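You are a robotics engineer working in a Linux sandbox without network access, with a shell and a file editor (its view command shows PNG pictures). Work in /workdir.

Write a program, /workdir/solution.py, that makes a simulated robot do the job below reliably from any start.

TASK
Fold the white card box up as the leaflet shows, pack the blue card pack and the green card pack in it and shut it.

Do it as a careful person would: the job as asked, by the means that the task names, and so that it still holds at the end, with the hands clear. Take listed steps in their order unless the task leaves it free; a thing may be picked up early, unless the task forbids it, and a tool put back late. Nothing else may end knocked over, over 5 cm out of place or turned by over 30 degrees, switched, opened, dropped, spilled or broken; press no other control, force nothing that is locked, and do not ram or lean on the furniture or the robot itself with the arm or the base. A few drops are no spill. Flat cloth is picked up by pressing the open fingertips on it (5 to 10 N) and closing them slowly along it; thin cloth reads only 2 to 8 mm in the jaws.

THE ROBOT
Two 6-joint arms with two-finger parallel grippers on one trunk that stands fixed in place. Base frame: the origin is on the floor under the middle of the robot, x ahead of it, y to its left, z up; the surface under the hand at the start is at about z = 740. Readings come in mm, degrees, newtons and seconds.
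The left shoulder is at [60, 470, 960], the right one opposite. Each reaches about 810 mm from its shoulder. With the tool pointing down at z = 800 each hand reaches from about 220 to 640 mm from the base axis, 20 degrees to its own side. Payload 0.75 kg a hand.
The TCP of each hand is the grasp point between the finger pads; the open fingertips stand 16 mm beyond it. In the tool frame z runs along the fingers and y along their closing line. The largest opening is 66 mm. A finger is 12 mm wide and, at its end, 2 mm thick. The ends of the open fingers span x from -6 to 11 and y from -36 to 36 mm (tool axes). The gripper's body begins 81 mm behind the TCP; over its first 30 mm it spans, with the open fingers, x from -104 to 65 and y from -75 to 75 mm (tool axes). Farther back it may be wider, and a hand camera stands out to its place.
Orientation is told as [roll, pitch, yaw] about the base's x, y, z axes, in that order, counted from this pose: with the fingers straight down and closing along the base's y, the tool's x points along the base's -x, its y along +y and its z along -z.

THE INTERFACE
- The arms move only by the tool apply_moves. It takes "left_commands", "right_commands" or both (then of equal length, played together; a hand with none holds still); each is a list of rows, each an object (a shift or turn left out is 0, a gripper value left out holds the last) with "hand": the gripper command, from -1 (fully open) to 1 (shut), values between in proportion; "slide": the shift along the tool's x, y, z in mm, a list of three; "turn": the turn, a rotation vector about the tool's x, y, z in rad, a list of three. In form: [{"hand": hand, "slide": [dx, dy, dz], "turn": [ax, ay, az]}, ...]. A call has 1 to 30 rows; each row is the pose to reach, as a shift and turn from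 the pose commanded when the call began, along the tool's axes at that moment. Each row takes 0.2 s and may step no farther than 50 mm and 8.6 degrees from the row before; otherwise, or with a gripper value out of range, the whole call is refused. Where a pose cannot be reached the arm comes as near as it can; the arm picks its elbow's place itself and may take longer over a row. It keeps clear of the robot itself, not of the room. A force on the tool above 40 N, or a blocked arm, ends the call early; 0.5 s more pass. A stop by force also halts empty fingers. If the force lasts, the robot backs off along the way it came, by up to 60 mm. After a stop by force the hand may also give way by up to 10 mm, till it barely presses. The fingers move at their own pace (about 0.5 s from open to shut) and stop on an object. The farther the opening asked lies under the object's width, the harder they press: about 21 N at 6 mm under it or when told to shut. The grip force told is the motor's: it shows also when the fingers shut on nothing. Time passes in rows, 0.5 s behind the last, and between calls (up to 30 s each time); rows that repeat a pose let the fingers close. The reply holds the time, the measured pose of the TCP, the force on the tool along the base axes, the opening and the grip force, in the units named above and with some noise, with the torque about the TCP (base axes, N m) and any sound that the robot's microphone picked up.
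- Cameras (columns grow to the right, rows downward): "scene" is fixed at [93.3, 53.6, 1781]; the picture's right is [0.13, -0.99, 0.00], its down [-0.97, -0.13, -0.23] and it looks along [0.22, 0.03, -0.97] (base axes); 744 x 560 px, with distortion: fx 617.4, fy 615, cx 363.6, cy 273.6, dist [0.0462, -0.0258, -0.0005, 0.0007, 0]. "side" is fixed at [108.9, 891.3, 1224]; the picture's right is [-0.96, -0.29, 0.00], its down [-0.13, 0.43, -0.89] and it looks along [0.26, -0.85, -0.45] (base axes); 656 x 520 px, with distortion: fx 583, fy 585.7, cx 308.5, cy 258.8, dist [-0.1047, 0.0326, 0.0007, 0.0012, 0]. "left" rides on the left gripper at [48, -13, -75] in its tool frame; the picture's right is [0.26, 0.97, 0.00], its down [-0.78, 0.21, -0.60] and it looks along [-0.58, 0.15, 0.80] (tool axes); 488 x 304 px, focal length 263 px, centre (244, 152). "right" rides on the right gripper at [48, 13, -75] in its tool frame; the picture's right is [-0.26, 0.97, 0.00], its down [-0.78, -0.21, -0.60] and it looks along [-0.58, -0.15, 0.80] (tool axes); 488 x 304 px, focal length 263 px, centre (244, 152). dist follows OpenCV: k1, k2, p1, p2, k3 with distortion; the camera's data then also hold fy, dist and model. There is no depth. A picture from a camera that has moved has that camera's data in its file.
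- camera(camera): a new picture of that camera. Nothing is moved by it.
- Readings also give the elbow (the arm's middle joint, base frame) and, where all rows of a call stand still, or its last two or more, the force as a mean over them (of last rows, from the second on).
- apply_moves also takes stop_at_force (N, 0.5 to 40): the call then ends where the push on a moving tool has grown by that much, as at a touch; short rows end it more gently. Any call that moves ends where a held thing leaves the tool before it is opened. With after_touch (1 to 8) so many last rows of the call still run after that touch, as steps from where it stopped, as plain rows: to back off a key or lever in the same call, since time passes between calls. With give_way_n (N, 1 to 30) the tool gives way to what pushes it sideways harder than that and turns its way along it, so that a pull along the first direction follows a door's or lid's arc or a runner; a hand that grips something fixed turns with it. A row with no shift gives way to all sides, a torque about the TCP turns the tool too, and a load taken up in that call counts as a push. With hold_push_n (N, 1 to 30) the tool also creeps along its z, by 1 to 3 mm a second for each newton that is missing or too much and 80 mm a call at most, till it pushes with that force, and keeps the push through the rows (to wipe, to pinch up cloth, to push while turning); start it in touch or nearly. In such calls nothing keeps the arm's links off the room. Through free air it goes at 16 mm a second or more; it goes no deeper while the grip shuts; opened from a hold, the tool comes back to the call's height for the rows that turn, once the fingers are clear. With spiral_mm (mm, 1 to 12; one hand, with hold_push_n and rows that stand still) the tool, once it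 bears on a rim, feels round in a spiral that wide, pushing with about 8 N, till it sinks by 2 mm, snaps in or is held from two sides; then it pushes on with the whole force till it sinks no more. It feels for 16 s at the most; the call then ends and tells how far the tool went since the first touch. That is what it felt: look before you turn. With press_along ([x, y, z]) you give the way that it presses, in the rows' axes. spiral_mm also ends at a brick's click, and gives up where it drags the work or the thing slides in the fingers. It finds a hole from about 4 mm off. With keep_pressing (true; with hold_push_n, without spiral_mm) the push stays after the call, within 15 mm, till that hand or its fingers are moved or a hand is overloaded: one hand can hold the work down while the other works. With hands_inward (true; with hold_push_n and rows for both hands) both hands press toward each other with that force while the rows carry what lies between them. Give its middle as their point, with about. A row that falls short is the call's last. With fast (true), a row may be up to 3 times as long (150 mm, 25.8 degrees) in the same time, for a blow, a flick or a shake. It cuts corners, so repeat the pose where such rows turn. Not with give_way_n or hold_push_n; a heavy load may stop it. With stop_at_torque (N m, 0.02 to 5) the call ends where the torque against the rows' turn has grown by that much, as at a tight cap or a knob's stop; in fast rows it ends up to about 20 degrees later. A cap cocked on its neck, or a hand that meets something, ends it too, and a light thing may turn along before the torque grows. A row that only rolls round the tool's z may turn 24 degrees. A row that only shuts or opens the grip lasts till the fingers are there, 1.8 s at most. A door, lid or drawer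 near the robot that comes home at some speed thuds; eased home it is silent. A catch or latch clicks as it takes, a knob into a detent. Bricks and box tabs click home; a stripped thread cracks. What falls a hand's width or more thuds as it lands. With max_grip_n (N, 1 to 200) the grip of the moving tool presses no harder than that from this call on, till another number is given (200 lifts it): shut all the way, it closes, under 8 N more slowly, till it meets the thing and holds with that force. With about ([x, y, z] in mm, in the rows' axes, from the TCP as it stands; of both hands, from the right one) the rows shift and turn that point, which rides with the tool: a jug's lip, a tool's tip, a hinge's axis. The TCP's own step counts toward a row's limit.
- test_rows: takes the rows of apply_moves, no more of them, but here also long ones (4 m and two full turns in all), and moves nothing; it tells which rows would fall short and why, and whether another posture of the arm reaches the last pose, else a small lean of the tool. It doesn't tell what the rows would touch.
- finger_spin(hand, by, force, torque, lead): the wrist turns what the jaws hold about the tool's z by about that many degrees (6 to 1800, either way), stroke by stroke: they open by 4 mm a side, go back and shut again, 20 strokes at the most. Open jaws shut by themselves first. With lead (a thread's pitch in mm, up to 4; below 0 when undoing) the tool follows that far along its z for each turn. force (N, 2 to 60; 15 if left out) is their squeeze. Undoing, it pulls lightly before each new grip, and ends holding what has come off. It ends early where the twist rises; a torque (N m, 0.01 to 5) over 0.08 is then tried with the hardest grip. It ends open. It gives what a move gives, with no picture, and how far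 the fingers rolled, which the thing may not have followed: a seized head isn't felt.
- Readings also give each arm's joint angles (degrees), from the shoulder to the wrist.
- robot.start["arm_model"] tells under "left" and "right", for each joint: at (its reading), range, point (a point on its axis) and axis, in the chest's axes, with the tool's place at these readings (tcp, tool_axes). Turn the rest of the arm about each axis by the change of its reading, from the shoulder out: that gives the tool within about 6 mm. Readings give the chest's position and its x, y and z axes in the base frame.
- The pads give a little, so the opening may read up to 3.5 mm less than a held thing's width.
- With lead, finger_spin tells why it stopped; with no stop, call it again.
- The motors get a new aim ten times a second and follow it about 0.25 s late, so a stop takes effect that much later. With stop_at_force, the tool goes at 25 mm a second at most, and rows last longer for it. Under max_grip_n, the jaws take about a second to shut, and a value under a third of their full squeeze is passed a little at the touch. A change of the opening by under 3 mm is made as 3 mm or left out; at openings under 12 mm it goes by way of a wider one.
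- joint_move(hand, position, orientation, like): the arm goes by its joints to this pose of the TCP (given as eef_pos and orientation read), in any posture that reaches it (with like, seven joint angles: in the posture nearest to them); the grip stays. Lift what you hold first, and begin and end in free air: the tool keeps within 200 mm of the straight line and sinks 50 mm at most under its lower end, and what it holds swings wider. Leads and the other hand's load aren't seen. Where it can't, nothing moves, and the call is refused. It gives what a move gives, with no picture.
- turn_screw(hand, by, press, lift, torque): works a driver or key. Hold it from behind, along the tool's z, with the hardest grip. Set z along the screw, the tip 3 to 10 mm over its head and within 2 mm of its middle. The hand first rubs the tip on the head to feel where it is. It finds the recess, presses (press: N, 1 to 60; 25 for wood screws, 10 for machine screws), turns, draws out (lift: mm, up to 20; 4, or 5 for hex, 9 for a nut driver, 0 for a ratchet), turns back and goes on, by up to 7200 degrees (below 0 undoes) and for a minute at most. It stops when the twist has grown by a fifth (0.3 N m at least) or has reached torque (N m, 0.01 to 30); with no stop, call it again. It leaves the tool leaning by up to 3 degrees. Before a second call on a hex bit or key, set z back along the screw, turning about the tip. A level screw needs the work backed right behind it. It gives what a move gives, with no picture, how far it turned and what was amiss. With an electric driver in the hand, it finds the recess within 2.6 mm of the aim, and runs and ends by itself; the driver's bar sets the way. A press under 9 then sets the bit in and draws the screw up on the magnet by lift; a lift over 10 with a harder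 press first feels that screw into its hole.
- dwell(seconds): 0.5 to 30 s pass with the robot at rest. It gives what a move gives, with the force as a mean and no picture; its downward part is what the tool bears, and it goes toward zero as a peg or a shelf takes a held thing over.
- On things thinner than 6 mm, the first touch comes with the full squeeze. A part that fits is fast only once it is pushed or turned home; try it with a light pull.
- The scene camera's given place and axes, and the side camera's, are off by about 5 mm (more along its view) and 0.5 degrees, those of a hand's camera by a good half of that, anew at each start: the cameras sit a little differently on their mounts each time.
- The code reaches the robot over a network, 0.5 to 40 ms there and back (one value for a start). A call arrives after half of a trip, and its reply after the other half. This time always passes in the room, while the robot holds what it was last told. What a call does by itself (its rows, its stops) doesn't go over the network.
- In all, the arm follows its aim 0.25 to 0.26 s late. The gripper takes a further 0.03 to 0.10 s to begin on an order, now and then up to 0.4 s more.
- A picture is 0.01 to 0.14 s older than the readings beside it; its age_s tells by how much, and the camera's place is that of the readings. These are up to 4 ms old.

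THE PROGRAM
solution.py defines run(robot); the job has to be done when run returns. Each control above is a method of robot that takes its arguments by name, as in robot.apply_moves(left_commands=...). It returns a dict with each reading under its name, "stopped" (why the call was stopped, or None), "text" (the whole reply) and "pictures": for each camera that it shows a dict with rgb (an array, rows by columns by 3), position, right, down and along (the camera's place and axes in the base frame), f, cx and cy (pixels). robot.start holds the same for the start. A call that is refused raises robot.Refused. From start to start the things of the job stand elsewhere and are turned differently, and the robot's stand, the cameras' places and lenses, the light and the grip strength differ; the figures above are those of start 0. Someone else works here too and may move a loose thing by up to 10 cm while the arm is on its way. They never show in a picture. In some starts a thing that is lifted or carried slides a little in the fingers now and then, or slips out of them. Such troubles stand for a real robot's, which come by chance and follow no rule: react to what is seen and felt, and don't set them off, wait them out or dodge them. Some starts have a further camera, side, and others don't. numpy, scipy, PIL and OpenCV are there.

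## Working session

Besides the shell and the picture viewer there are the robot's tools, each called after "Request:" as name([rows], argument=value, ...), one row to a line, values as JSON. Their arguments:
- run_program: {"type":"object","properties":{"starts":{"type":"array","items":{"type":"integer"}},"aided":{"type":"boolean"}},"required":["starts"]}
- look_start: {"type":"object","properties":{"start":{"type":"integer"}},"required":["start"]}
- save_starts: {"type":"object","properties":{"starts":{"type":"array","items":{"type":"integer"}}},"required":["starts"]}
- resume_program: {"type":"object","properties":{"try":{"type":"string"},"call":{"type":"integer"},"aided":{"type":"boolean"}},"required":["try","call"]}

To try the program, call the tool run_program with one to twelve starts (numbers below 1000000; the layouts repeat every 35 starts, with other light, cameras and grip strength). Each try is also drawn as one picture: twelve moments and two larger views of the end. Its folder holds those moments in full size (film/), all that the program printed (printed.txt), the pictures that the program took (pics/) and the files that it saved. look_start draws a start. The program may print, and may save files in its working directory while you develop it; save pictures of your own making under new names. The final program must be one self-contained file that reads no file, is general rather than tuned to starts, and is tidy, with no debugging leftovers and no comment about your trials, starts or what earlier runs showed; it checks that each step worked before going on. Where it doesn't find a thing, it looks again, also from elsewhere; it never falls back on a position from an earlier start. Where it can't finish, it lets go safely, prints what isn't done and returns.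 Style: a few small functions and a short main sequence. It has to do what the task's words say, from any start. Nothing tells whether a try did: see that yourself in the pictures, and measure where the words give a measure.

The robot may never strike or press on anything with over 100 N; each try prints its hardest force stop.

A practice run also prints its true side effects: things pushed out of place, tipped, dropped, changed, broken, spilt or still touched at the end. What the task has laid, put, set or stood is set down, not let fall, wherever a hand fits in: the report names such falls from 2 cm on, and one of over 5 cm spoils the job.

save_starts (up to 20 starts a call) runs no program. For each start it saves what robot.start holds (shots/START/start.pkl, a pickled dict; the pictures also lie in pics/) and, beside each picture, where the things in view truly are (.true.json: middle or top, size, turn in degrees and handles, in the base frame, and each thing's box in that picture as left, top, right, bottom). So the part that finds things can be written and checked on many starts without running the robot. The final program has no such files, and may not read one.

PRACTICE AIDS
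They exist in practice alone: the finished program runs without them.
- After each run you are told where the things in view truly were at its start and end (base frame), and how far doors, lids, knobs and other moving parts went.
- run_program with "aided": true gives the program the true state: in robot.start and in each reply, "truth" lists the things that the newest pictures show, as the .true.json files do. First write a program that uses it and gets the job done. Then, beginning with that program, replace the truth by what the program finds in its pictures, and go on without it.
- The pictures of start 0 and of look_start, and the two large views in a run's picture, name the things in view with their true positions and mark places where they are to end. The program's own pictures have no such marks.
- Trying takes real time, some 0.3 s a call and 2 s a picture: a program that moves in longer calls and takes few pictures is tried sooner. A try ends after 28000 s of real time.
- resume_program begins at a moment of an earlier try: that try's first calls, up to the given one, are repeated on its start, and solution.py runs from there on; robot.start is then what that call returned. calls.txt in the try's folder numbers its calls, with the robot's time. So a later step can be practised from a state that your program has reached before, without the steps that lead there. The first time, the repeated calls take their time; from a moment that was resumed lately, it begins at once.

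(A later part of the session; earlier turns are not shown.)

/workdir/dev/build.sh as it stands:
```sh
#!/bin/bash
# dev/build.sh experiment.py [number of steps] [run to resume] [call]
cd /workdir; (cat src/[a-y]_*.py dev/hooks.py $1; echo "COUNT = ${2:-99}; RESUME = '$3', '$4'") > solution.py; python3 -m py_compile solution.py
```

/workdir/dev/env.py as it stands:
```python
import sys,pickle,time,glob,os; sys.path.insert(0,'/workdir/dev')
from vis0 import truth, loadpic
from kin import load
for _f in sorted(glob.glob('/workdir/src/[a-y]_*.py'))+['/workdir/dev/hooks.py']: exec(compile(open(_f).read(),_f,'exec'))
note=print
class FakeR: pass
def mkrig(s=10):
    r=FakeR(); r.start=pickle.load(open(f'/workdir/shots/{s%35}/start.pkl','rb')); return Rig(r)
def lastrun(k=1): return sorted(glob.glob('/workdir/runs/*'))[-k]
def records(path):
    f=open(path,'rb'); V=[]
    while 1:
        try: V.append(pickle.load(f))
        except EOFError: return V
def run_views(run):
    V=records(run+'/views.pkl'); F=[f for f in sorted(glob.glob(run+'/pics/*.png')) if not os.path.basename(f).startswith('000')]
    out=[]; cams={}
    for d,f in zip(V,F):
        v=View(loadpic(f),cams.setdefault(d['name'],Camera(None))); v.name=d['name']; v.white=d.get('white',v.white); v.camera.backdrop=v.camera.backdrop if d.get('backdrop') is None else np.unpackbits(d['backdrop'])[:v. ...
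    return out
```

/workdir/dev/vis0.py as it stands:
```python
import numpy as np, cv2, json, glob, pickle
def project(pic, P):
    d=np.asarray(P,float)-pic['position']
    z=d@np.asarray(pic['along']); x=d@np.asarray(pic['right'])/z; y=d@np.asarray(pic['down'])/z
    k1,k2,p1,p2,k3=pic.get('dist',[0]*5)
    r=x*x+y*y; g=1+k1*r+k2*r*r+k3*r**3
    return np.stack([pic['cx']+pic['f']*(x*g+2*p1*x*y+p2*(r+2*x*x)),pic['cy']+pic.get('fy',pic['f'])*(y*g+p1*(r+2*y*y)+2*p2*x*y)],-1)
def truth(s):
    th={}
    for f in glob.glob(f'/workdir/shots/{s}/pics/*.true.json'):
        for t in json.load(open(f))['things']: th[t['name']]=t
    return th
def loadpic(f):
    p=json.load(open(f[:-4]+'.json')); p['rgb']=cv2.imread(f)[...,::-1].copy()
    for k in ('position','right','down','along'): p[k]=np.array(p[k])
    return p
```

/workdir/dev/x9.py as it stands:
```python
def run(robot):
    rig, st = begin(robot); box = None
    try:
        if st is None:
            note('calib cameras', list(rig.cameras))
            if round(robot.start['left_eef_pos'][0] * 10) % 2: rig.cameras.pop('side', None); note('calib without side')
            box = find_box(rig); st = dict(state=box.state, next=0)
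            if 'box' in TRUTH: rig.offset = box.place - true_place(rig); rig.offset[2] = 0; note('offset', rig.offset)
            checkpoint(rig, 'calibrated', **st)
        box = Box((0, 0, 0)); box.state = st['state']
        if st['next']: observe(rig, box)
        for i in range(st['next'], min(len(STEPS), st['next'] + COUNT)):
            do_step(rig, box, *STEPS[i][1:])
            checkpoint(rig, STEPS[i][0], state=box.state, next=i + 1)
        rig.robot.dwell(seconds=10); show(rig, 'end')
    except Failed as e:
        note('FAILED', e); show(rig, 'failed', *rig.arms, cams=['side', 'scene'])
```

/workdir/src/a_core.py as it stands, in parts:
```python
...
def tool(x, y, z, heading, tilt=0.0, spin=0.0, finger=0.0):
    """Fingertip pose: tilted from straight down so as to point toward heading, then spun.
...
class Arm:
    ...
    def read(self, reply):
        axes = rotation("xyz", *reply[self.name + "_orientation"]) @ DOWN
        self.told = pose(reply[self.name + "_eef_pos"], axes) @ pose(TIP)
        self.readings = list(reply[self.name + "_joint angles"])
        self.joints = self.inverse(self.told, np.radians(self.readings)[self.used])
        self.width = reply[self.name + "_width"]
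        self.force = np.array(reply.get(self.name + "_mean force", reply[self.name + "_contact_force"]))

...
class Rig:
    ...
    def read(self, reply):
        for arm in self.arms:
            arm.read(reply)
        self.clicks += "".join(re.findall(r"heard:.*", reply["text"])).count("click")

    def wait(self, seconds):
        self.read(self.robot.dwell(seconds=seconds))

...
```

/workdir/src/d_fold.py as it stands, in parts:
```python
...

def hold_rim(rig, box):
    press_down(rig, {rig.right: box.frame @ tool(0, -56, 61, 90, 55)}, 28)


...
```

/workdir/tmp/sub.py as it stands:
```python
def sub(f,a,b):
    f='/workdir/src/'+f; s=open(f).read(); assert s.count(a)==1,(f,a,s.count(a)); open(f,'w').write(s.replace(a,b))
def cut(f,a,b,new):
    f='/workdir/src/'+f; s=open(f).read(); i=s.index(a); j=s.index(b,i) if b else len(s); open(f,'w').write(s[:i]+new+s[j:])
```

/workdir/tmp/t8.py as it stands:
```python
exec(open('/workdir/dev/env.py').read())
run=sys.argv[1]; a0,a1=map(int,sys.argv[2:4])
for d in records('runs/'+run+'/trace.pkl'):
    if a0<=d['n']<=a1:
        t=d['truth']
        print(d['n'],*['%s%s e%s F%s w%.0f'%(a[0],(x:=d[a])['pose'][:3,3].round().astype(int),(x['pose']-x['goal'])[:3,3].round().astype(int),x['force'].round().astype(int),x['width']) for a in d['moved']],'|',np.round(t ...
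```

```bash
cd /workdir && dev/log.sh 152 '.' 33 66 | cut -c1-200 | head -30; python3 tmp/t8.py 072_start152 44 56 SF | head -20; for r in $(grep -l "press 28" runs/072*/log.txt); do dev/log.sh $(basename $(dirname $r)) 'roll|down|pinch|press [0-9]|seated|heard' 150 260 | grep -v checkp; done | cut -c1-220 | head -40
```

```text
===== runs/072_start152
33 pack blue [ 326. -355. 124.5] err[0.2 1.4 0.5]
aside blue [ 326. -355. 124.5] (np.float64(325.0), np.float64(-420.0))
38 [330.8 9.9 16.5] err[0. 0.2 0.5]
38 pack blue [ 327. -413. 123.] err[1.2 2.4 0. ]
38 pack green [333. 435. 120.] err[ 0.2 -2.6 0. ]
aside green [333. 435. 120.] (np.float64(335.0), np.float64(525.0))
43 [330.8 9.9 16.5] err[0. 0.2 0.5]
43 pack green [336. 520. 120.] err[-0.8 -2.6 0. ]
48 [324.5 -12.4 3.6] err[-0.4 -0. -0.4]
52 beside R[26.2 -0.4 5.3] e[ 0.9 -0.4 1.3] F[12 4 0] w66 L[-117. 29.6 3.5] e[-0.6 -0.4 -0.3] F[-1 3 24] w40 | box[333 -17 741] 4 t0
53 pry 0 R[24.7 -1.4 5.3] e[-0.5 -1.4 0.5] F[20 3 -1] w66 | 
 !! call 54 ['stopped in row 3 (left hand): the force on the tool passed its limit at 40 N (the readings are from after the stop); the commanded pose is now the measured one']
60 [321.7 -14.6 2.4] err[-0.2 -0.3 0.4] SF:23
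RETRY stopped in row 3 (left hand): the force on the tool passed its limit at 40 N (the readings are from after the stop); the commanded pose is now the measured one ['far side']
64 beside R[26.8 -1.1 5.1] e[ 1.6 -1.1 1.1] F[10 1 -1] w66 L[-118.4 29.2 3.4] e[-2. -0.8 -0.4] F[-3 5 25] w40 | box[331 -19 741] 2 t0
65 pry 0 R[25.5 -1.7 5.1] e[ 0.3 -1.7 0.3] F[20 2 -1] w66 | 
66 pry 21 R[19.2 -3.3 24.2] e[-2.2 -3.3 -1.3] F[16 1 -2] w66 | box[327 -19 741] 1 t0 SF=19
checkpoints 33 81 113 142 161 181 205 224 244 254 282 310 327 348 363 393 least fit 1.01
44 l[324 117 753] e[-1 -1 -3] F[ 0 -1  2] w66 r[ 373 -134  756] e[-1  0  0] F[0 1 2] w66 | [338   7 741] SF=-0
45 l[324 118 743] e[-1  1  0] F[-1  0 19] w66 r[ 372 -135  743] e[-1 -1  0] F[-3 -3 22] w66 | [338   7 742] SF=0
46 l[344  95 743] e[1 0 0] F[-6  6 14] w65 r[ 317 -164  743] e[-1 -4  0] F[ 7  3 15] w66 | [332 -15 742] SF=0
47 l[380 519 932] e[ 0 -1  2] F[-3 -1  0] w66 r[ 378 -470  933] e[-2  0  3] F[-2  0 -1] w66 | [332 -15 742]
49 l[295 -44 755] e[-1  1 -2] F[0 0 2] w40 | [332 -15 742] SF=0
50 l[296 -45 745] e[0 0 0] F[ 0  4 24] w40 | [333 -17 741] SF=0
51 r[443 -65 760] e[-3  0  1] F[0 0 0] w66 | [333 -17 741] SF=0
52 r[441 -66 747] e[1 0 1] F[12  4  0] w66 | [333 -17 741] SF=-0
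53 l[297 -45 745] e[0 0 0] F[-11   2  21] w39 r[439 -67 747] e[ 0 -1  0] F[20  3 -1] w66 | [332 -18 741] SF=0
55 l[301 -46 750] e[ 0 -2  5] F[ 2 -3 -2] w46 r[437 -68 749] e[1 1 1] F[ 0  0 -2] w66 | [329 -17 742] SF=1
56 l[303 -47 873] e[ 2 -3 13] F[ 0  0 -2] w46 r[439 -65 872] e[ 3  4 12] F[ 2  0 -2] w66 | [329 -17 742] SF=1
===== runs/072_start154
201 roll R[ 52.6 -59.5 65.4] e[ 2.6 -2. 2.3] F[-4 -5 3] w62 L[-1.3 27.1 49.3] e[-1.3 0.1 1.3] F[ 2 -3 9] w50 | box[365 -9 741] 2 t0 SF=87 SN=88 eFF=93 eNF=90 eFB=90 eNB=90 F=90 rim=64 in=14
202 roll R[ 49.5 -61.8 28.3] e[-0.5 5. 4.4] F[-3 -2 4] w42 L[-1.5 27.4 49.1] e[-1.5 0.4 1.1] F[ 0 -1 11] w50 | eFF=89 F=88 rim=75 in=66
203 down R[ 50.2 -62.8 8.5] e[ 0.2 -1.8 -2.5] F[-3 -4 3] w29 | in=86
205 pinch R[ 51.1 -69.6 11.2] e[1.1 1.2 0.2] F[6 6 0] w8 | box[365 -7 743] 2 t1 eFB=93 eNB=93 F=90 rim=68 in=112 B=2
210 press 14 L[-57. -78.2 64.2] e[-1. 1.8 -0.8] F[-2 5 18] w0 R[ 49.2 -73.3 7.8] e[-0.8 -2.6 -3.2] F[1 0 0] w9 | box[365 -9 742] 1 t0 eFB=89 eNB=89 rim=73 in=107
212 press 22 L[-56.7 -78.1 63. ] e[-0.7 1.9 -2. ] F[-1 1 23] w0 R[ 49.1 -73.4 7.8] e[-0.9 -2.7 -3.2] F[0 1 0] w10 | SF=89 rim=78 in=102
 !! call 213 ['heard: click, click']
214 press 28 L[-56.4 -78.3 62.7] e[-0.4 1.7 -2.3] F[-1 1 31] w0 R[ 49.1 -73.5 7.8] e[-0.9 -2.8 -3.2] F[0 0 0] w10 | rim=80
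219 seated R[ -0.1 -55.3 59.8] e[-0.1 0.7 -1.2] F[ 0 2 26] w66 | rim=90 in=89
===== runs/072_start156
189 roll R[ 52.5 -60. 64.5] e[ 2.5 -2.5 1.4] F[-4 -5 3] w62 L[-1. 27.6 49. ] e[-1. 0.6 1. ] F[ 1 -1 11] w50 | box[361 -13 741] 1 t0 SF=88 SN=89 eFF=90 eNF=90 eFB=88 eNB=91 F=90 rim=69 in=11
190 roll R[ 50.1 -62.7 28.5] e[0.1 4.1 4.6] F[-3 -2 4] w42 L[-0.5 28.2 48.2] e[-0.5 1.2 0.2] F[ 1 -1 9] w50 | SF=90 eFB=85 eNB=89 rim=96 in=43
191 down R[ 51. -64.9 10.8] e[ 1. -3.9 -0.2] F[-4 -5 7] w28 | in=64
193 pinch R[ 52.1 -70.4 12.6] e[2.1 0.4 1.6] F[ 5 7 -2] w9 | box[361 -11 742] 1 t1 SN=91 eFB=88 eNB=92 rim=69 in=111
198 press 14 L[-55.6 -78.5 64.4] e[ 0.4 1.5 -0.6] F[-2 5 18] w0 R[ 51.9 -71.3 11.3] e[ 1.9 -0.5 0.3] F[ 3 3 -1] w9 | eNB=90 rim=74 in=106
200 press 22 L[-55.6 -79.2 64.3] e[ 0.4 0.8 -0.7] F[-1 4 23] w0 R[ 52. -71.6 11.2] e[ 2. -0.9 0.2] F[ 3 2 -1] w9 | rim=78 in=102
 !! call 202 ['heard: click, click']
202 press 28 L[-55.7 -78.7 63.7] e[ 0.3 1.3 -1.3] F[-2 4 33] w0 R[ 52.1 -71.7 11.1] e[ 2.1 -1. 0.1] F[ 3 2 -1] w9 | rim=80 in=100
207 seated R[ -0.6 -55.2 60.5] e[-0.6 0.8 -0.5] F[ 0 1 29] w66 | rim=95 in=86
```

```bash
cd /workdir && ls tmp/*leaf* pics/*leaf* 2>/dev/null | head; python3 - <<'Q'
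exec(open('/workdir/dev/env.py').read())
import collections
for run in sorted(glob.glob('runs/072_*')):
    R=records(run+'/trace.pkl')
    top=sorted([(round(float(np.linalg.norm(d[a]['force']))),d['n'],a[0]) for d in R for a in ('left','right')],reverse=True)[:4]
    print(run[-3:],top)
Q
grep -h near runs/072*/log.txt | grep -v CHECK | grep -oE "'[A-Za-z]+': -?[0-9]+" | sort | uniq -c
```

```text
151 [(33, 55, 'l'), (31, 196, 'r'), (30, 275, 'r'), (30, 203, 'r')]
152 [(34, 217, 'r'), (32, 220, 'r'), (32, 218, 'r'), (32, 213, 'r')]
153 [(33, 204, 'r'), (33, 199, 'r'), (33, 198, 'r'), (33, 196, 'r')]
154 [(31, 214, 'l'), (31, 213, 'l'), (30, 235, 'r'), (30, 234, 'r')]
155 [(33, 210, 'r'), (32, 204, 'r'), (31, 214, 'r'), (31, 211, 'r')]
156 [(35, 91, 'r'), (34, 202, 'l'), (33, 201, 'l'), (31, 223, 'r')]
157 [(35, 232, 'r'), (34, 233, 'r'), (34, 230, 'r'), (34, 229, 'r')]
158 [(32, 220, 'r'), (32, 214, 'r'), (31, 216, 'r'), (31, 211, 'r')]
159 [(33, 222, 'r'), (33, 217, 'r'), (33, 215, 'r'), (32, 225, 'r')]
160 [(32, 88, 'r'), (31, 209, 'r'), (31, 208, 'r'), (31, 203, 'r')]
161 [(36, 206, 'r'), (36, 204, 'r'), (35, 208, 'r'), (35, 205, 'r')]
162 [(36, 205, 'r'), (35, 211, 'r'), (35, 208, 'r'), (34, 212, 'r')]
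      2 'Lleaf': -1
      1 'Lleaf': -11
      2 'Lleaf': -12
      2 'Lleaf': -13
      1 'Lleaf': -15
      1 'Lleaf': -17
      1 'Lleaf': -2
      2 'Lleaf': -27
      1 'Lleaf': -8
      2 'Lleaf': -9
      1 'Lleaf': 0
      2 'Lleaf': 1
      1 'Lleaf': 3
      1 'Rleaf': -5
      1 'Rleaf': 1
      1 'Rleaf': 7
```

```bash
cd /workdir && python3 - <<'Q'
exec(open('tmp/sub.py').read())
sub('d_fold.py','def hold_rim(rig, box):','def hold_rim(rig, box, force):')
sub('d_fold.py','tool(0, -56, 61, 90, 55)}, 28)','tool(0, -56, 61, 90, 55)}, force)')
sub('d_fold.py','''    hold_rim(rig, box)
    for side''','''    hold_rim(rig, box, 23)
    for side''')
sub('d_fold.py','''    hold_rim(rig, box)
    rig.wait(6)''','''    hold_rim(rig, box, 27)
    rig.wait(8)''')
Q
grep leaf runs/072*/log.txt | cut -c6-80; python3 - <<'Q'
exec(open('/workdir/dev/env.py').read())
for run in sorted(glob.glob('runs/072_*')):
    L=[d['truth']['leaflet'] for d in records(run+'/trace.pkl')+records(run+'/views.pkl') if 'leaflet' in d['truth']]
    print(run[-3:],[(l['centre'],l['yaw']) for l in L[:1]+L[-1:]])
Q
```

```text
072_start151/log.txt:   near 40 {'Rleaf': 7}
072_start158/log.txt:   near 360 {'Lleaf': -2}
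072_start158/log.txt:   near 361 {'Lleaf': -17}
072_start158/log.txt:   near 362 {'Lleaf': -13}
072_start159/log.txt:   near 373 {'Lleaf': -1}
072_start159/log.txt:   near 374 {'Lleaf': -1}
072_start159/log.txt:   near 375 {'Lleaf': -15}
072_start159/log.txt:   near 376 {'Lleaf': -11}
072_start160/log.txt:   near 343 {'Lleaf': 1}
072_start160/log.txt:   near 344 {'Lleaf': 0}
072_start160/log.txt:   near 345 {'Lleaf': -13}
072_start160/log.txt:   near 346 {'Lleaf': -8}
072_start161/log.txt:   near 39 {'Rleaf': 1}
072_start161/log.txt:   near 40 {'Rleaf': -5}
072_start161/log.txt:   near 347 {'Lleaf': -9}
072_start161/log.txt:   near 348 {'Lleaf': -12}
072_start161/log.txt:   near 349 {'Lleaf': -27}
072_start161/log.txt:   near 350 {'Lleaf': -27}
072_start162/log.txt:   near 340 {'Lleaf': 3}
072_start162/log.txt:   near 341 {'Lleaf': 1}
072_start162/log.txt:   near 342 {'Lleaf': -12}
072_start162/log.txt:   near 343 {'Lleaf': -9}
151 []
152 [([676.0, 200.0, 873.0], -74.0), ([676.0, 200.0, 873.0], -74.0)]
153 [([709.0, 60.0, 873.0], -92.0), ([709.0, 60.0, 873.0], -92.0)]
154 [([630.0, 108.0, 873.0], -85.0), ([630.0, 108.0, 873.0], -85.0)]
155 [([616.0, 123.0, 873.0], -94.0), ([616.0, 123.0, 873.0], -94.0)]
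156 [([657.0, 142.0, 873.0], -92.0), ([657.0, 142.0, 873.0], -92.0)]
157 [([711.0, 197.0, 873.0], -87.0), ([711.0, 197.0, 873.0], -87.0)]
158 [([657.0, 202.0, 873.0], -82.0), ([657.0, 202.0, 873.0], -82.0)]
159 [([676.0, 109.0, 873.0], -96.0), ([676.0, 109.0, 873.0], -96.0)]
160 [([658.0, 117.0, 873.0], -93.0), ([658.0, 117.0, 873.0], -93.0)]
161 [([743.0, 165.0, 873.0], -96.0), ([743.0, 165.0, 873.0], -96.0)]
162 [([756.0, 165.0, 873.0], -81.0), ([756.0, 165.0, 873.0], -81.0)]
```

View /workdir/runs/066_start204/film.png

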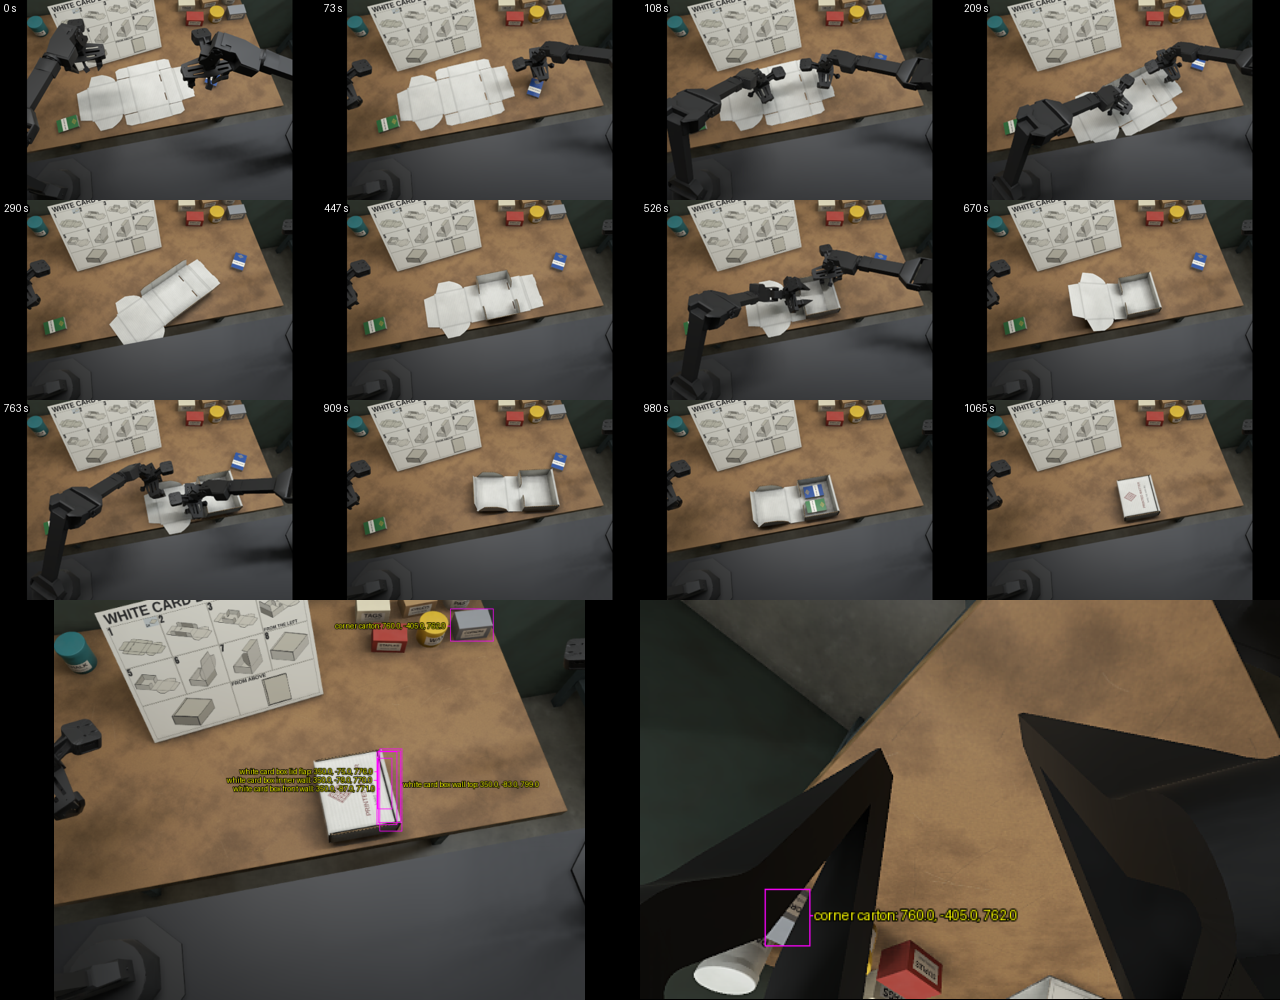

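```bash
cd /workdir && dev/build.sh dev/x9.py && cp src/*.py old/v7/
```

```text
(no output)
```

Request:
run_program(starts=[163,164,175,176,177,178,179,180,181,182,183,184], aided=true)

```text
start 163: the program ran to its end; ended at 1064 s after 384 calls; force stops 0; side effects: none; picture: runs/073_start163/film.png
truly, at the start (base frame, mm): white card box middle [374.0, 110.0, 741.0], turned -11.0 degrees; blue card pack middle [365.0, -218.0, 748.0], turned -146.0 degrees; white card box inside top [374.0, 112.0, 743.0], turned -11.0 degrees; green card pack middle [335.0, 471.0, 748.0], turned 149.0 degrees; white card box wall top middle [347.0, -23.0, 741.0], turned to -0.0 degrees (shut 90.0, open 0.0); white card box inner wall middle [341.0, -54.0, 741.0], turned to -0.0 degrees (shut 90.0, open 0.0); white card box front wall middle [354.0, 9.0, 741.0], turned to -0.0 degrees (shut 90.0, open 0.0); white card box right front ear middle [467.0, -11.0, 741.0], turned to -0.0 degrees (shut 90.0, open 0.0); white card box left front ear middle [241.0, 35.0, 741.0], turned to -0.0 degrees (shut 90.0, open 0.0); white card box lid middle [414.0, 307.0, 741.0], turned to -0.0 degrees (shut 90.0, open 0.0); white card box lid flap middle [432.0, 399.0, 741.0], turned to 0.0 degrees (shut 90.0, open 0.0); white card box left lid wing middle [313.0, 331.0, 741.0], turned to 0.0 degrees (shut 90.0, open 0.0); white card box right side middle [487.0, 87.0, 741.0], turned to -0.0 degrees (shut 90.0, open 0.0); white card box right lid wing middle [516.0, 290.0, 741.0], turned to 0.0 degrees (shut 90.0, open 0.0); white card box left side middle [261.0, 133.0, 741.0], turned to -0.0 degrees (shut 90.0, open 0.0); white card box back wall middle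 [394.0, 211.0, 741.0], turned to -0.0 degrees (shut 90.0, open 0.0)
truly, at the end (base frame, mm): white card box middle [351.0, -18.0, 741.0], turned 0.0 degrees; blue card pack middle [387.0, -11.0, 751.0], turned -91.0 degrees; white card box inside top [351.0, -16.0, 743.0], turned 0.0 degrees; green card pack middle [319.0, -10.0, 751.0], turned 91.0 degrees; corner carton middle [710.0, -405.0, 762.0], turned -94.0 degrees; white card box wall top middle [351.0, -89.0, 799.0], turned to 93.9 degrees (shut 90.0, open 0.0); wax tin middle [710.0, -300.0, 767.0], turned -79.0 degrees; white card box front wall middle [351.0, -92.0, 771.0], turned to 89.5 degrees (shut 90.0, open 0.0); white card box right front ear middle [408.0, -89.0, 771.0], turned to 89.6 degrees (shut 90.0, open 0.0); white card box inner wall middle [351.0, -85.0, 770.0], turned to 85.4 degrees (shut 90.0, open 0.0); white card box lid flap middle [351.0, -81.0, 775.0], turned to 87.9 degrees (shut 90.0, open 0.0); white card box left front ear middle [294.0, -89.0, 771.0], turned to 89.6 degrees (shut 90.0, open 0.0); chalk tub middle [790.0, 580.0, 777.0], turned -96.0 degrees
truly, parts that move: white card box wall top turns from 90 (shut) to 0 (open) degrees: -0 at the start, -0.1 to 94.8 on the way, 93.9 at the end; white card box inner wall turns from 90 (shut) to 0 (open) degrees: -0 at the start, -0.1 to 110.8 on the way, 85.4 at the end; white card box front wall turns from 90 (shut) to 0 (open) degrees: -0 at the start, -0 to 90.6 on the way, 89.5 at the end; white card box right front ear turns from 90 (shut) to 0 (open) degrees: -0 at the start, -7.1 to 168.8 on the way, 89.6 at the end; white card box left front ear turns from 90 (shut) to 0 (open) degrees: -0 at the start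, -7.6 to 172 on the way, 89.6 at the end; white card box lid turns from 90 (shut) to 0 (open) degrees: -0 at the start, -2.2 to 91 on the way, 91 at the end; white card box lid flap turns from 90 (shut) to 0 (open) degrees: 0 at the start, 0 to 117.4 on the way, 87.9 at the end; white card box left lid wing turns from 90 (shut) to 0 (open) degrees: 0 at the start, 0 to 145 on the way, 88.1 at the end

start 164: the program ran to its end; ended at 1045 s after 384 calls; force stops 0; side effects: none; picture: runs/073_start164/film.png
truly, at the start (base frame, mm): white card box middle [323.0, 54.0, 741.0], turned 23.0 degrees; blue card pack middle [477.0, -337.0, 748.0], turned -135.0 degrees; white card box inside top [322.0, 56.0, 743.0], turned 23.0 degrees; green card pack middle [457.0, 415.0, 748.0], turned 82.0 degrees; white card box left front ear middle [256.0, -83.0, 741.0], turned to -0.0 degrees (shut 90.0, open 0.0); white card box right back ear middle [389.0, 192.0, 741.0], turned to 0.0 degrees (shut 90.0, open 0.0); white card box right lid wing middle [337.0, 284.0, 741.0], turned to 0.0 degrees (shut 90.0, open 0.0); white card box front wall middle [363.0, -40.0, 741.0], turned to -0.0 degrees (shut 90.0, open 0.0); white card box wall top middle [376.0, -70.0, 741.0], turned to -0.0 degrees (shut 90.0, open 0.0); white card box inner wall middle [389.0, -99.0, 741.0], turned to -0.0 degrees (shut 90.0, open 0.0); white card box back wall middle [282.0, 149.0, 741.0], turned to -0.0 degrees (shut 90.0, open 0.0); white card box left side middle [216.0, 9.0, 741.0], turned to -0.0 degrees (shut 90.0, open 0.0); white card box lid middle [243.0, 239.0, 741.0], turned to -0.0 degrees (shut 90.0, open 0.0); white card box right side middle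 [429.0, 100.0, 741.0], turned to -0.0 degrees (shut 90.0, open 0.0); leaflet middle [608.0, 99.0, 873.0], turned -91.0 degrees; white card box lid flap middle [206.0, 325.0, 741.0], turned to -0.0 degrees (shut 90.0, open 0.0)
truly, at the end (base frame, mm): white card box middle [355.0, -8.0, 741.0], turned 1.0 degrees; blue card pack middle [394.0, -1.0, 751.0], turned -89.0 degrees; white card box inside top [355.0, -6.0, 743.0], turned 1.0 degrees; green card pack middle [324.0, -1.0, 751.0], turned 92.0 degrees; corner carton middle [660.0, -455.0, 762.0], turned -94.0 degrees; wax tin middle [660.0, -350.0, 767.0], turned -79.0 degrees; chalk tub middle [740.0, 530.0, 777.0], turned -96.0 degrees; staple carton middle [660.0, -240.0, 762.0], turned -103.0 degrees; paste tub middle [760.0, -450.0, 777.0], turned -82.0 degrees; white card box wall top middle [356.0, -79.0, 799.0], turned to 94.3 degrees (shut 90.0, open 0.0); white card box front wall middle [356.0, -82.0, 771.0], turned to 89.5 degrees (shut 90.0, open 0.0); white card box right front ear middle [414.0, -78.0, 771.0], turned to 89.6 degrees (shut 90.0, open 0.0); white card box inner wall middle [356.0, -75.0, 770.0], turned to 85.0 degrees (shut 90.0, open 0.0); white card box lid flap middle [356.0, -71.0, 774.0], turned to 87.4 degrees (shut 90.0, open 0.0); white card box left front ear middle [299.0, -80.0, 771.0], turned to 89.6 degrees (shut 90.0, open 0.0); eyelet carton middle [760.0, -340.0, 762.0], turned -88.0 degrees
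truly, parts that move: white card box left front ear turns from 90 (shut) to 0 (open) degrees: -0 at the start, -8.6 to 172 on the way, 89.6 at the end; white card box right back ear turns from 90 (shut) to 0 (open) degrees: 0 at the start, -9 to 172 on the way, 91.7 at the end; white card box right lid wing turns from 90 (shut) to 0 (open) degrees: 0 at the start, 0 to 148.1 on the way, 88.2 at the end; white card box front wall turns from 90 (shut) to 0 (open) degrees: -0 at the start, -0 to 90.7 on the way, 89.5 at the end; white card box wall top turns from 90 (shut) to 0 (open) degrees: -0 at the start, -0.1 to 96.8 on the way, 94.3 at the end; white card box inner wall turns from 90 (shut) to 0 (open) degrees: -0 at the start, -0.1 to 110.1 on the way, 85 at the end; white card box back wall turns from 90 (shut) to 0 (open) degrees: -0 at the start, -1.4 to 90.5 on the way, 88.7 at the end; white card box left side turns from 90 (shut) to 0 (open) degrees: -0 at the start, -0 to 138.9 on the way, 89.7 at the end

start 175: the program ran to its end; ended at 1060 s after 404 calls; force stops 0; side effects: none; picture: runs/073_start175/film.png
truly, at the start (base frame, mm): white card box middle [316.0, 9.0, 741.0], turned -10.0 degrees; blue card pack middle [341.0, -276.0, 748.0], turned 79.0 degrees; white card box inside top [316.0, 11.0, 743.0], turned -10.0 degrees; green card pack middle [415.0, 431.0, 748.0], turned -54.0 degrees; leaflet middle [614.0, 184.0, 873.0], turned -92.0 degrees; white card box front wall middle [298.0, -93.0, 741.0], turned to -0.0 degrees (shut 90.0, open 0.0); white card box right lid wing middle [452.0, 194.0, 741.0], turned to 0.0 degrees (shut 90.0, open 0.0); white card box right front ear middle [413.0, -109.0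, 741.0], turned to -0.0 degrees (shut 90.0, open 0.0); white card box wall top middle [293.0, -124.0, 741.0], turned to -0.0 degrees (shut 90.0, open 0.0); white card box lid flap middle [365.0, 300.0, 741.0], turned to 0.0 degrees (shut 90.0, open 0.0); white card box inner wall middle [288.0, -156.0, 741.0], turned to -0.0 degrees (shut 90.0, open 0.0); white card box right side middle [430.0, -10.0, 741.0], turned to -0.0 degrees (shut 90.0, open 0.0); white card box lid middle [349.0, 208.0, 741.0], turned to -0.0 degrees (shut 90.0, open 0.0); white card box left front ear middle [185.0, -70.0, 741.0], turned to -0.0 degrees (shut 90.0, open 0.0); white card box right back ear middle [446.0, 89.0, 741.0], turned to 0.0 degrees (shut 90.0, open 0.0); white card box left side middle [202.0, 29.0, 741.0], turned to -0.0 degrees (shut 90.0, open 0.0)
truly, at the end (base frame, mm): white card box middle [347.0, -8.0, 741.0], turned 1.0 degrees; green card pack middle [316.0, 2.0, 751.0], turned -89.0 degrees; corner carton middle [660.0, -455.0, 762.0], turned -94.0 degrees; wax tin middle [660.0, -350.0, 767.0], turned -79.0 degrees; staple carton middle [660.0, -240.0, 762.0], turned -103.0 degrees; chalk tub middle [740.0, 530.0, 777.0], turned -96.0 degrees; white card box wall top middle [348.0, -79.0, 799.0], turned to 93.7 degrees (shut 90.0, open 0.0); paste tub middle [760.0, -450.0, 777.0], turned -82.0 degrees; white card box front wall middle [348.0, -83.0, 771.0], turned to 89.5 degrees (shut 90.0, open 0.0); white card box inner wall middle [348.0, -75.0, 770.0], turned to 85.6 degrees (shut 90.0, open 0.0); white card box lid flap middle [348.0, -71.0, 776.0], turned to 88.1 degrees (shut 90.0, open 0.0); leaflet middle [614.0, 184.0, 873.0], turned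 -92.0 degrees; eyelet carton middle [760.0, -340.0, 762.0], turned -88.0 degrees
truly, parts that move: white card box front wall turns from 90 (shut) to 0 (open) degrees: -0 at the start, -0 to 90.6 on the way, 89.5 at the end; white card box right lid wing turns from 90 (shut) to 0 (open) degrees: 0 at the start, 0 to 149.8 on the way, 89.1 at the end; white card box right front ear turns from 90 (shut) to 0 (open) degrees: -0 at the start, -8.2 to 169.3 on the way, 89.6 at the end; white card box wall top turns from 90 (shut) to 0 (open) degrees: -0 at the start, -0.1 to 94.6 on the way, 93.7 at the end; white card box lid flap turns from 90 (shut) to 0 (open) degrees: 0 at the start, 0 to 118.5 on the way, 88.1 at the end; white card box inner wall turns from 90 (shut) to 0 (open) degrees: -0 at the start, -0.1 to 110.2 on the way, 85.6 at the end; white card box right side turns from 90 (shut) to 0 (open) degrees: -0 at the start, -0 to 138.7 on the way, 89.8 at the end; white card box lid turns from 90 (shut) to 0 (open) degrees: -0 at the start, -2.2 to 91.4 on the way, 91.4 at the end

start 176: the program ran to its end; ended at 1070 s after 413 calls; force stops 0; side effects: none; picture: runs/073_start176/film.png
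truly, at the start (base frame, mm): white card box middle [292.0, 60.0, 741.0], turned -18.0 degrees; blue card pack middle [403.0, -284.0, 748.0], turned 70.0 degrees; white card box inside top [293.0, 61.0, 743.0], turned -18.0 degrees; green card pack middle [479.0, 382.0, 748.0], turned 104.0 degrees; white card box right front ear middle [372.0, -70.0, 741.0], turned to -0.0 degrees (shut 90.0, open 0.0); white card box front wall middle [261.0, -39.0, 741.0], turned to -0.0 degrees (shut 90.0, open 0.0); white card box right side middle [403.0, 25.0, 741.0], turned to -0.0 degrees (shut 90.0, open 0.0); white card box wall top middle [251.0, -70.0, 741.0], turned to -0.0 degrees (shut 90.0, open 0.0); white card box inner wall middle [242.0, -100.0, 741.0], turned to -0.0 degrees (shut 90.0, open 0.0); white card box back wall middle [323.0, 158.0, 741.0], turned to -0.0 degrees (shut 90.0, open 0.0); white card box lid middle [353.0, 252.0, 741.0], turned to -0.0 degrees (shut 90.0, open 0.0); white card box right lid wing middle [453.0, 224.0, 741.0], turned to 0.0 degrees (shut 90.0, open 0.0); white card box right back ear middle [433.0, 120.0, 741.0], turned to 0.0 degrees (shut 90.0, open 0.0); white card box left front ear middle [152.0, -1.0, 741.0], turned to -0.0 degrees (shut 90.0, open 0.0); white card box lid flap middle [381.0, 341.0, 741.0], turned to 0.0 degrees (shut 90.0, open 0.0); white card box left lid wing middle [255.0, 286.0, 741.0], turned to 0.0 degrees (shut 90.0, open 0.0)
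truly, at the end (base frame, mm): white card box middle [355.0, -12.0, 741.0], turned 0.0 degrees; green card pack middle [324.0, -4.0, 751.0], turned 90.0 degrees; corner carton middle [660.0, -455.0, 762.0], turned -94.0 degrees; wax tin middle [660.0, -350.0, 767.0], turned -79.0 degrees; chalk tub middle [740.0, 530.0, 777.0], turned -96.0 degrees; staple carton middle [660.0, -240.0, 762.0], turned -103.0 degrees; white card box wall top middle [355.0, -83.0, 799.0], turned to 94.1 degrees (shut 90.0, open 0.0); paste tub middle [760.0, -450.0, 777.0], turned -82.0 degrees; white card box front wall middle [355.0, -86.0, 771.0], turned to 89.5 degrees (shut 90.0, open 0.0); white card box inner wall middle [355.0, -79.0, 770.0], turned to 85.2 degrees (shut 90.0, open 0.0); white card box lid flap middle [355.0, -75.0, 776.0], turned to 88.1 degrees (shut 90.0, open 0.0); eyelet carton middle [760.0, -340.0, 762.0], turned -88.0 degrees
truly, parts that move: white card box right front ear turns from 90 (shut) to 0 (open) degrees: -0 at the start, -8.5 to 169.9 on the way, 89.6 at the end; white card box front wall turns from 90 (shut) to 0 (open) degrees: -0 at the start, -0.1 to 90.7 on the way, 89.5 at the end; white card box right side turns from 90 (shut) to 0 (open) degrees: -0 at the start, -0 to 138.9 on the way, 89.7 at the end; white card box wall top turns from 90 (shut) to 0 (open) degrees: -0 at the start, -0.2 to 96.4 on the way, 94.1 at the end; white card box inner wall turns from 90 (shut) to 0 (open) degrees: -0 at the start, -0.1 to 109.3 on the way, 85.2 at the end; white card box back wall turns from 90 (shut) to 0 (open) degrees: -0 at the start, -1 to 90.5 on the way, 88.2 at the end; white card box lid turns from 90 (shut) to 0 (open) degrees: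 -0 at the start, -2.2 to 91.3 on the way, 91.3 at the end; white card box right lid wing turns from 90 (shut) to 0 (open) degrees: 0 at the start, 0 to 150 on the way, 89.2 at the end

start 177: the program ran to its end; ended at 1055 s after 384 calls; force stops 0; side effects: none; picture: runs/073_start177/film.png
truly, at the start (base frame, mm): white card box middle [323.0, 218.0, 741.0], turned 28.0 degrees; blue card pack middle [406.0, -138.0, 748.0], turned 37.0 degrees; white card box inside top [322.0, 220.0, 743.0], turned 28.0 degrees; green card pack middle [422.0, 516.0, 748.0], turned 63.0 degrees; white card box left front ear middle [268.0, 76.0, 741.0], turned to -0.0 degrees (shut 90.0, open 0.0); white card box inner wall middle [402.0, 71.0, 741.0], turned to -0.0 degrees (shut 90.0, open 0.0); white card box wall top middle [387.0, 99.0, 741.0], turned to -0.0 degrees (shut 90.0, open 0.0); white card box front wall middle [371.0, 127.0, 741.0], turned to -0.0 degrees (shut 90.0, open 0.0); white card box left side middle [221.0, 164.0, 741.0], turned to -0.0 degrees (shut 90.0, open 0.0); white card box right lid wing middle [318.0, 448.0, 741.0], turned to 0.0 degrees (shut 90.0, open 0.0); white card box lid middle [228.0, 396.0, 741.0], turned to -0.0 degrees (shut 90.0, open 0.0); white card box lid flap middle [184.0, 478.0, 741.0], turned to 0.0 degrees (shut 90.0, open 0.0); white card box right back ear middle [377.0, 361.0, 741.0], turned to 0.0 degrees (shut 90.0, open 0.0); white card box back wall middle [274.0, 309.0, 741.0], turned to -0.0 degrees (shut 90.0, open 0.0); white card box right front ear middle [472.0, 185.0, 741.0], turned to -0.0 degrees (shut 90.0, open 0.0); white card box left back ear middle [174.0,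 252.0, 741.0], turned to 0.0 degrees (shut 90.0, open 0.0)
truly, at the end (base frame, mm): white card box middle [353.0, -10.0, 741.0], turned 1.0 degrees; blue card pack middle [390.0, -2.0, 751.0], turned 92.0 degrees; white card box inside top [353.0, -8.0, 743.0], turned 1.0 degrees; green card pack middle [320.0, -4.0, 751.0], turned 91.0 degrees; corner carton middle [660.0, -355.0, 762.0], turned -94.0 degrees; wax tin middle [660.0, -250.0, 767.0], turned -79.0 degrees; leaflet middle [641.0, 235.0, 873.0], turned -88.0 degrees; white card box wall top middle [354.0, -81.0, 799.0], turned to 94.7 degrees (shut 90.0, open 0.0); chalk tub middle [740.0, 630.0, 777.0], turned -96.0 degrees; white card box front wall middle [355.0, -84.0, 771.0], turned to 89.5 degrees (shut 90.0, open 0.0); white card box right front ear middle [412.0, -79.0, 771.0], turned to 89.6 degrees (shut 90.0, open 0.0); white card box inner wall middle [354.0, -77.0, 770.0], turned to 84.6 degrees (shut 90.0, open 0.0); white card box lid flap middle [354.0, -72.0, 778.0], turned to 88.8 degrees (shut 90.0, open 0.0); paste tub middle [760.0, -350.0, 777.0], turned -82.0 degrees; white card box left front ear middle [297.0, -82.0, 771.0], turned to 89.6 degrees (shut 90.0, open 0.0)
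truly, parts that move: white card box left front ear turns from 90 (shut) to 0 (open) degrees: -0 at the start, -7.8 to 172 on the way, 89.6 at the end; white card box inner wall turns from 90 (shut) to 0 (open) degrees: -0 at the start, -0.1 to 108.4 on the way, 84.6 at the end; white card box wall top turns from 90 (shut) to 0 (open) degrees: -0 at the start, -0.1 to 96.9 on the way, 94.7 at the end; white card box front wall turns from 90 (shut) to 0 (open) degrees: -0 at the start, -0 to 90.6 on the way, 89.5 at the end; white card box left side turns from 90 (shut) to 0 (open) degrees: -0 at the start, -0 to 138.5 on the way, 89.7 at the end; white card box right lid wing turns from 90 (shut) to 0 (open) degrees: 0 at the start, 0 to 152.3 on the way, 90.8 at the end; white card box lid turns from 90 (shut) to 0 (open) degrees: -0 at the start, -0 to 90.3 on the way, 90.3 at the end; white card box lid flap turns from 90 (shut) to 0 (open) degrees: 0 at the start, 0 to 119.5 on the way, 88.8 at the end

start 178: the program ran to its end; ended at 1083 s after 414 calls; force stops 0; side effects: none; picture: runs/073_start178/film.png
truly, at the start (base frame, mm): white card box middle [330.0, 62.0, 741.0], turned -21.0 degrees; blue card pack middle [366.0, -269.0, 748.0], turned -15.0 degrees; white card box inside top [331.0, 64.0, 743.0], turned -21.0 degrees; green card pack middle [300.0, 396.0, 748.0], turned -115.0 degrees; white card box lid middle [403.0, 250.0, 741.0], turned to -0.0 degrees (shut 90.0, open 0.0); white card box left lid wing middle [308.0, 291.0, 741.0], turned to 0.0 degrees (shut 90.0, open 0.0); white card box lid flap middle [437.0, 337.0, 741.0], turned to 0.0 degrees (shut 90.0, open 0.0); white card box back wall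 middle [368.0, 159.0, 741.0], turned to -0.0 degrees (shut 90.0, open 0.0); white card box left back ear middle [259.0, 198.0, 741.0], turned to 0.0 degrees (shut 90.0, open 0.0); white card box right lid wing middle [501.0, 215.0, 741.0], turned to 0.0 degrees (shut 90.0, open 0.0); white card box right back ear middle [474.0, 114.0, 741.0], turned to 0.0 degrees (shut 90.0, open 0.0); white card box wall top middle [281.0, -64.0, 741.0], turned to -0.0 degrees (shut 90.0, open 0.0); white card box inner wall middle [269.0, -94.0, 741.0], turned to -0.0 degrees (shut 90.0, open 0.0); white card box front wall middle [293.0, -34.0, 741.0], turned to -0.0 degrees (shut 90.0, open 0.0); white card box left side middle [222.0, 104.0, 741.0], turned to -0.0 degrees (shut 90.0, open 0.0); white card box right front ear middle [401.0, -73.0, 741.0], turned to -0.0 degrees (shut 90.0, open 0.0)
truly, at the end (base frame, mm): green card pack middle [336.0, -12.0, 751.0], turned -90.0 degrees; corner carton middle [710.0, -455.0, 762.0], turned -94.0 degrees; wax tin middle [710.0, -350.0, 767.0], turned -79.0 degrees; white card box wall top middle [369.0, -91.0, 799.0], turned to 94.0 degrees (shut 90.0, open 0.0); white card box front wall middle [369.0, -95.0, 771.0], turned to 89.5 degrees (shut 90.0, open 0.0); white card box inner wall middle [369.0, -87.0, 770.0], turned to 85.3 degrees (shut 90.0, open 0.0); white card box lid flap middle [369.0, -83.0, 776.0], turned to 88.1 degrees (shut 90.0, open 0.0); chalk tub middle [790.0, 530.0, 777.0], turned -96.0 degrees; staple carton middle [710.0, -240.0, 762.0], turned -103.0 degrees
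truly, parts that move: white card box lid turns from 90 (shut) to 0 (open) degrees: -0 at the start, -2.2 to 90.9 on the way, 90.9 at the end; white card box left lid wing turns from 90 (shut) to 0 (open) degrees: 0 at the start, 0 to 147.9 on the way, 88.2 at the end; white card box lid flap turns from 90 (shut) to 0 (open) degrees: 0 at the start, 0 to 116.5 on the way, 88.1 at the end; white card box back wall turns from 90 (shut) to 0 (open) degrees: -0 at the start, -0.3 to 90.5 on the way, 88.9 at the end; white card box left back ear turns from 90 (shut) to 0 (open) degrees: 0 at the start, -7.5 to 172 on the way, 94.2 at the end; white card box right lid wing turns from 90 (shut) to 0 (open) degrees: 0 at the start, 0 to 155.8 on the way, 92.9 at the end; white card box right back ear turns from 90 (shut) to 0 (open) degrees: 0 at the start, -6.8 to 172 on the way, 92.6 at the end; white card box wall top turns from 90 (shut) to 0 (open) degrees: -0 at the start, -0.1 to 95.1 on the way, 94 at the end

start 179: the program ran to its end; ended at 1067 s after 385 calls; force stops 0; side effects: none; picture: runs/073_start179/film.png
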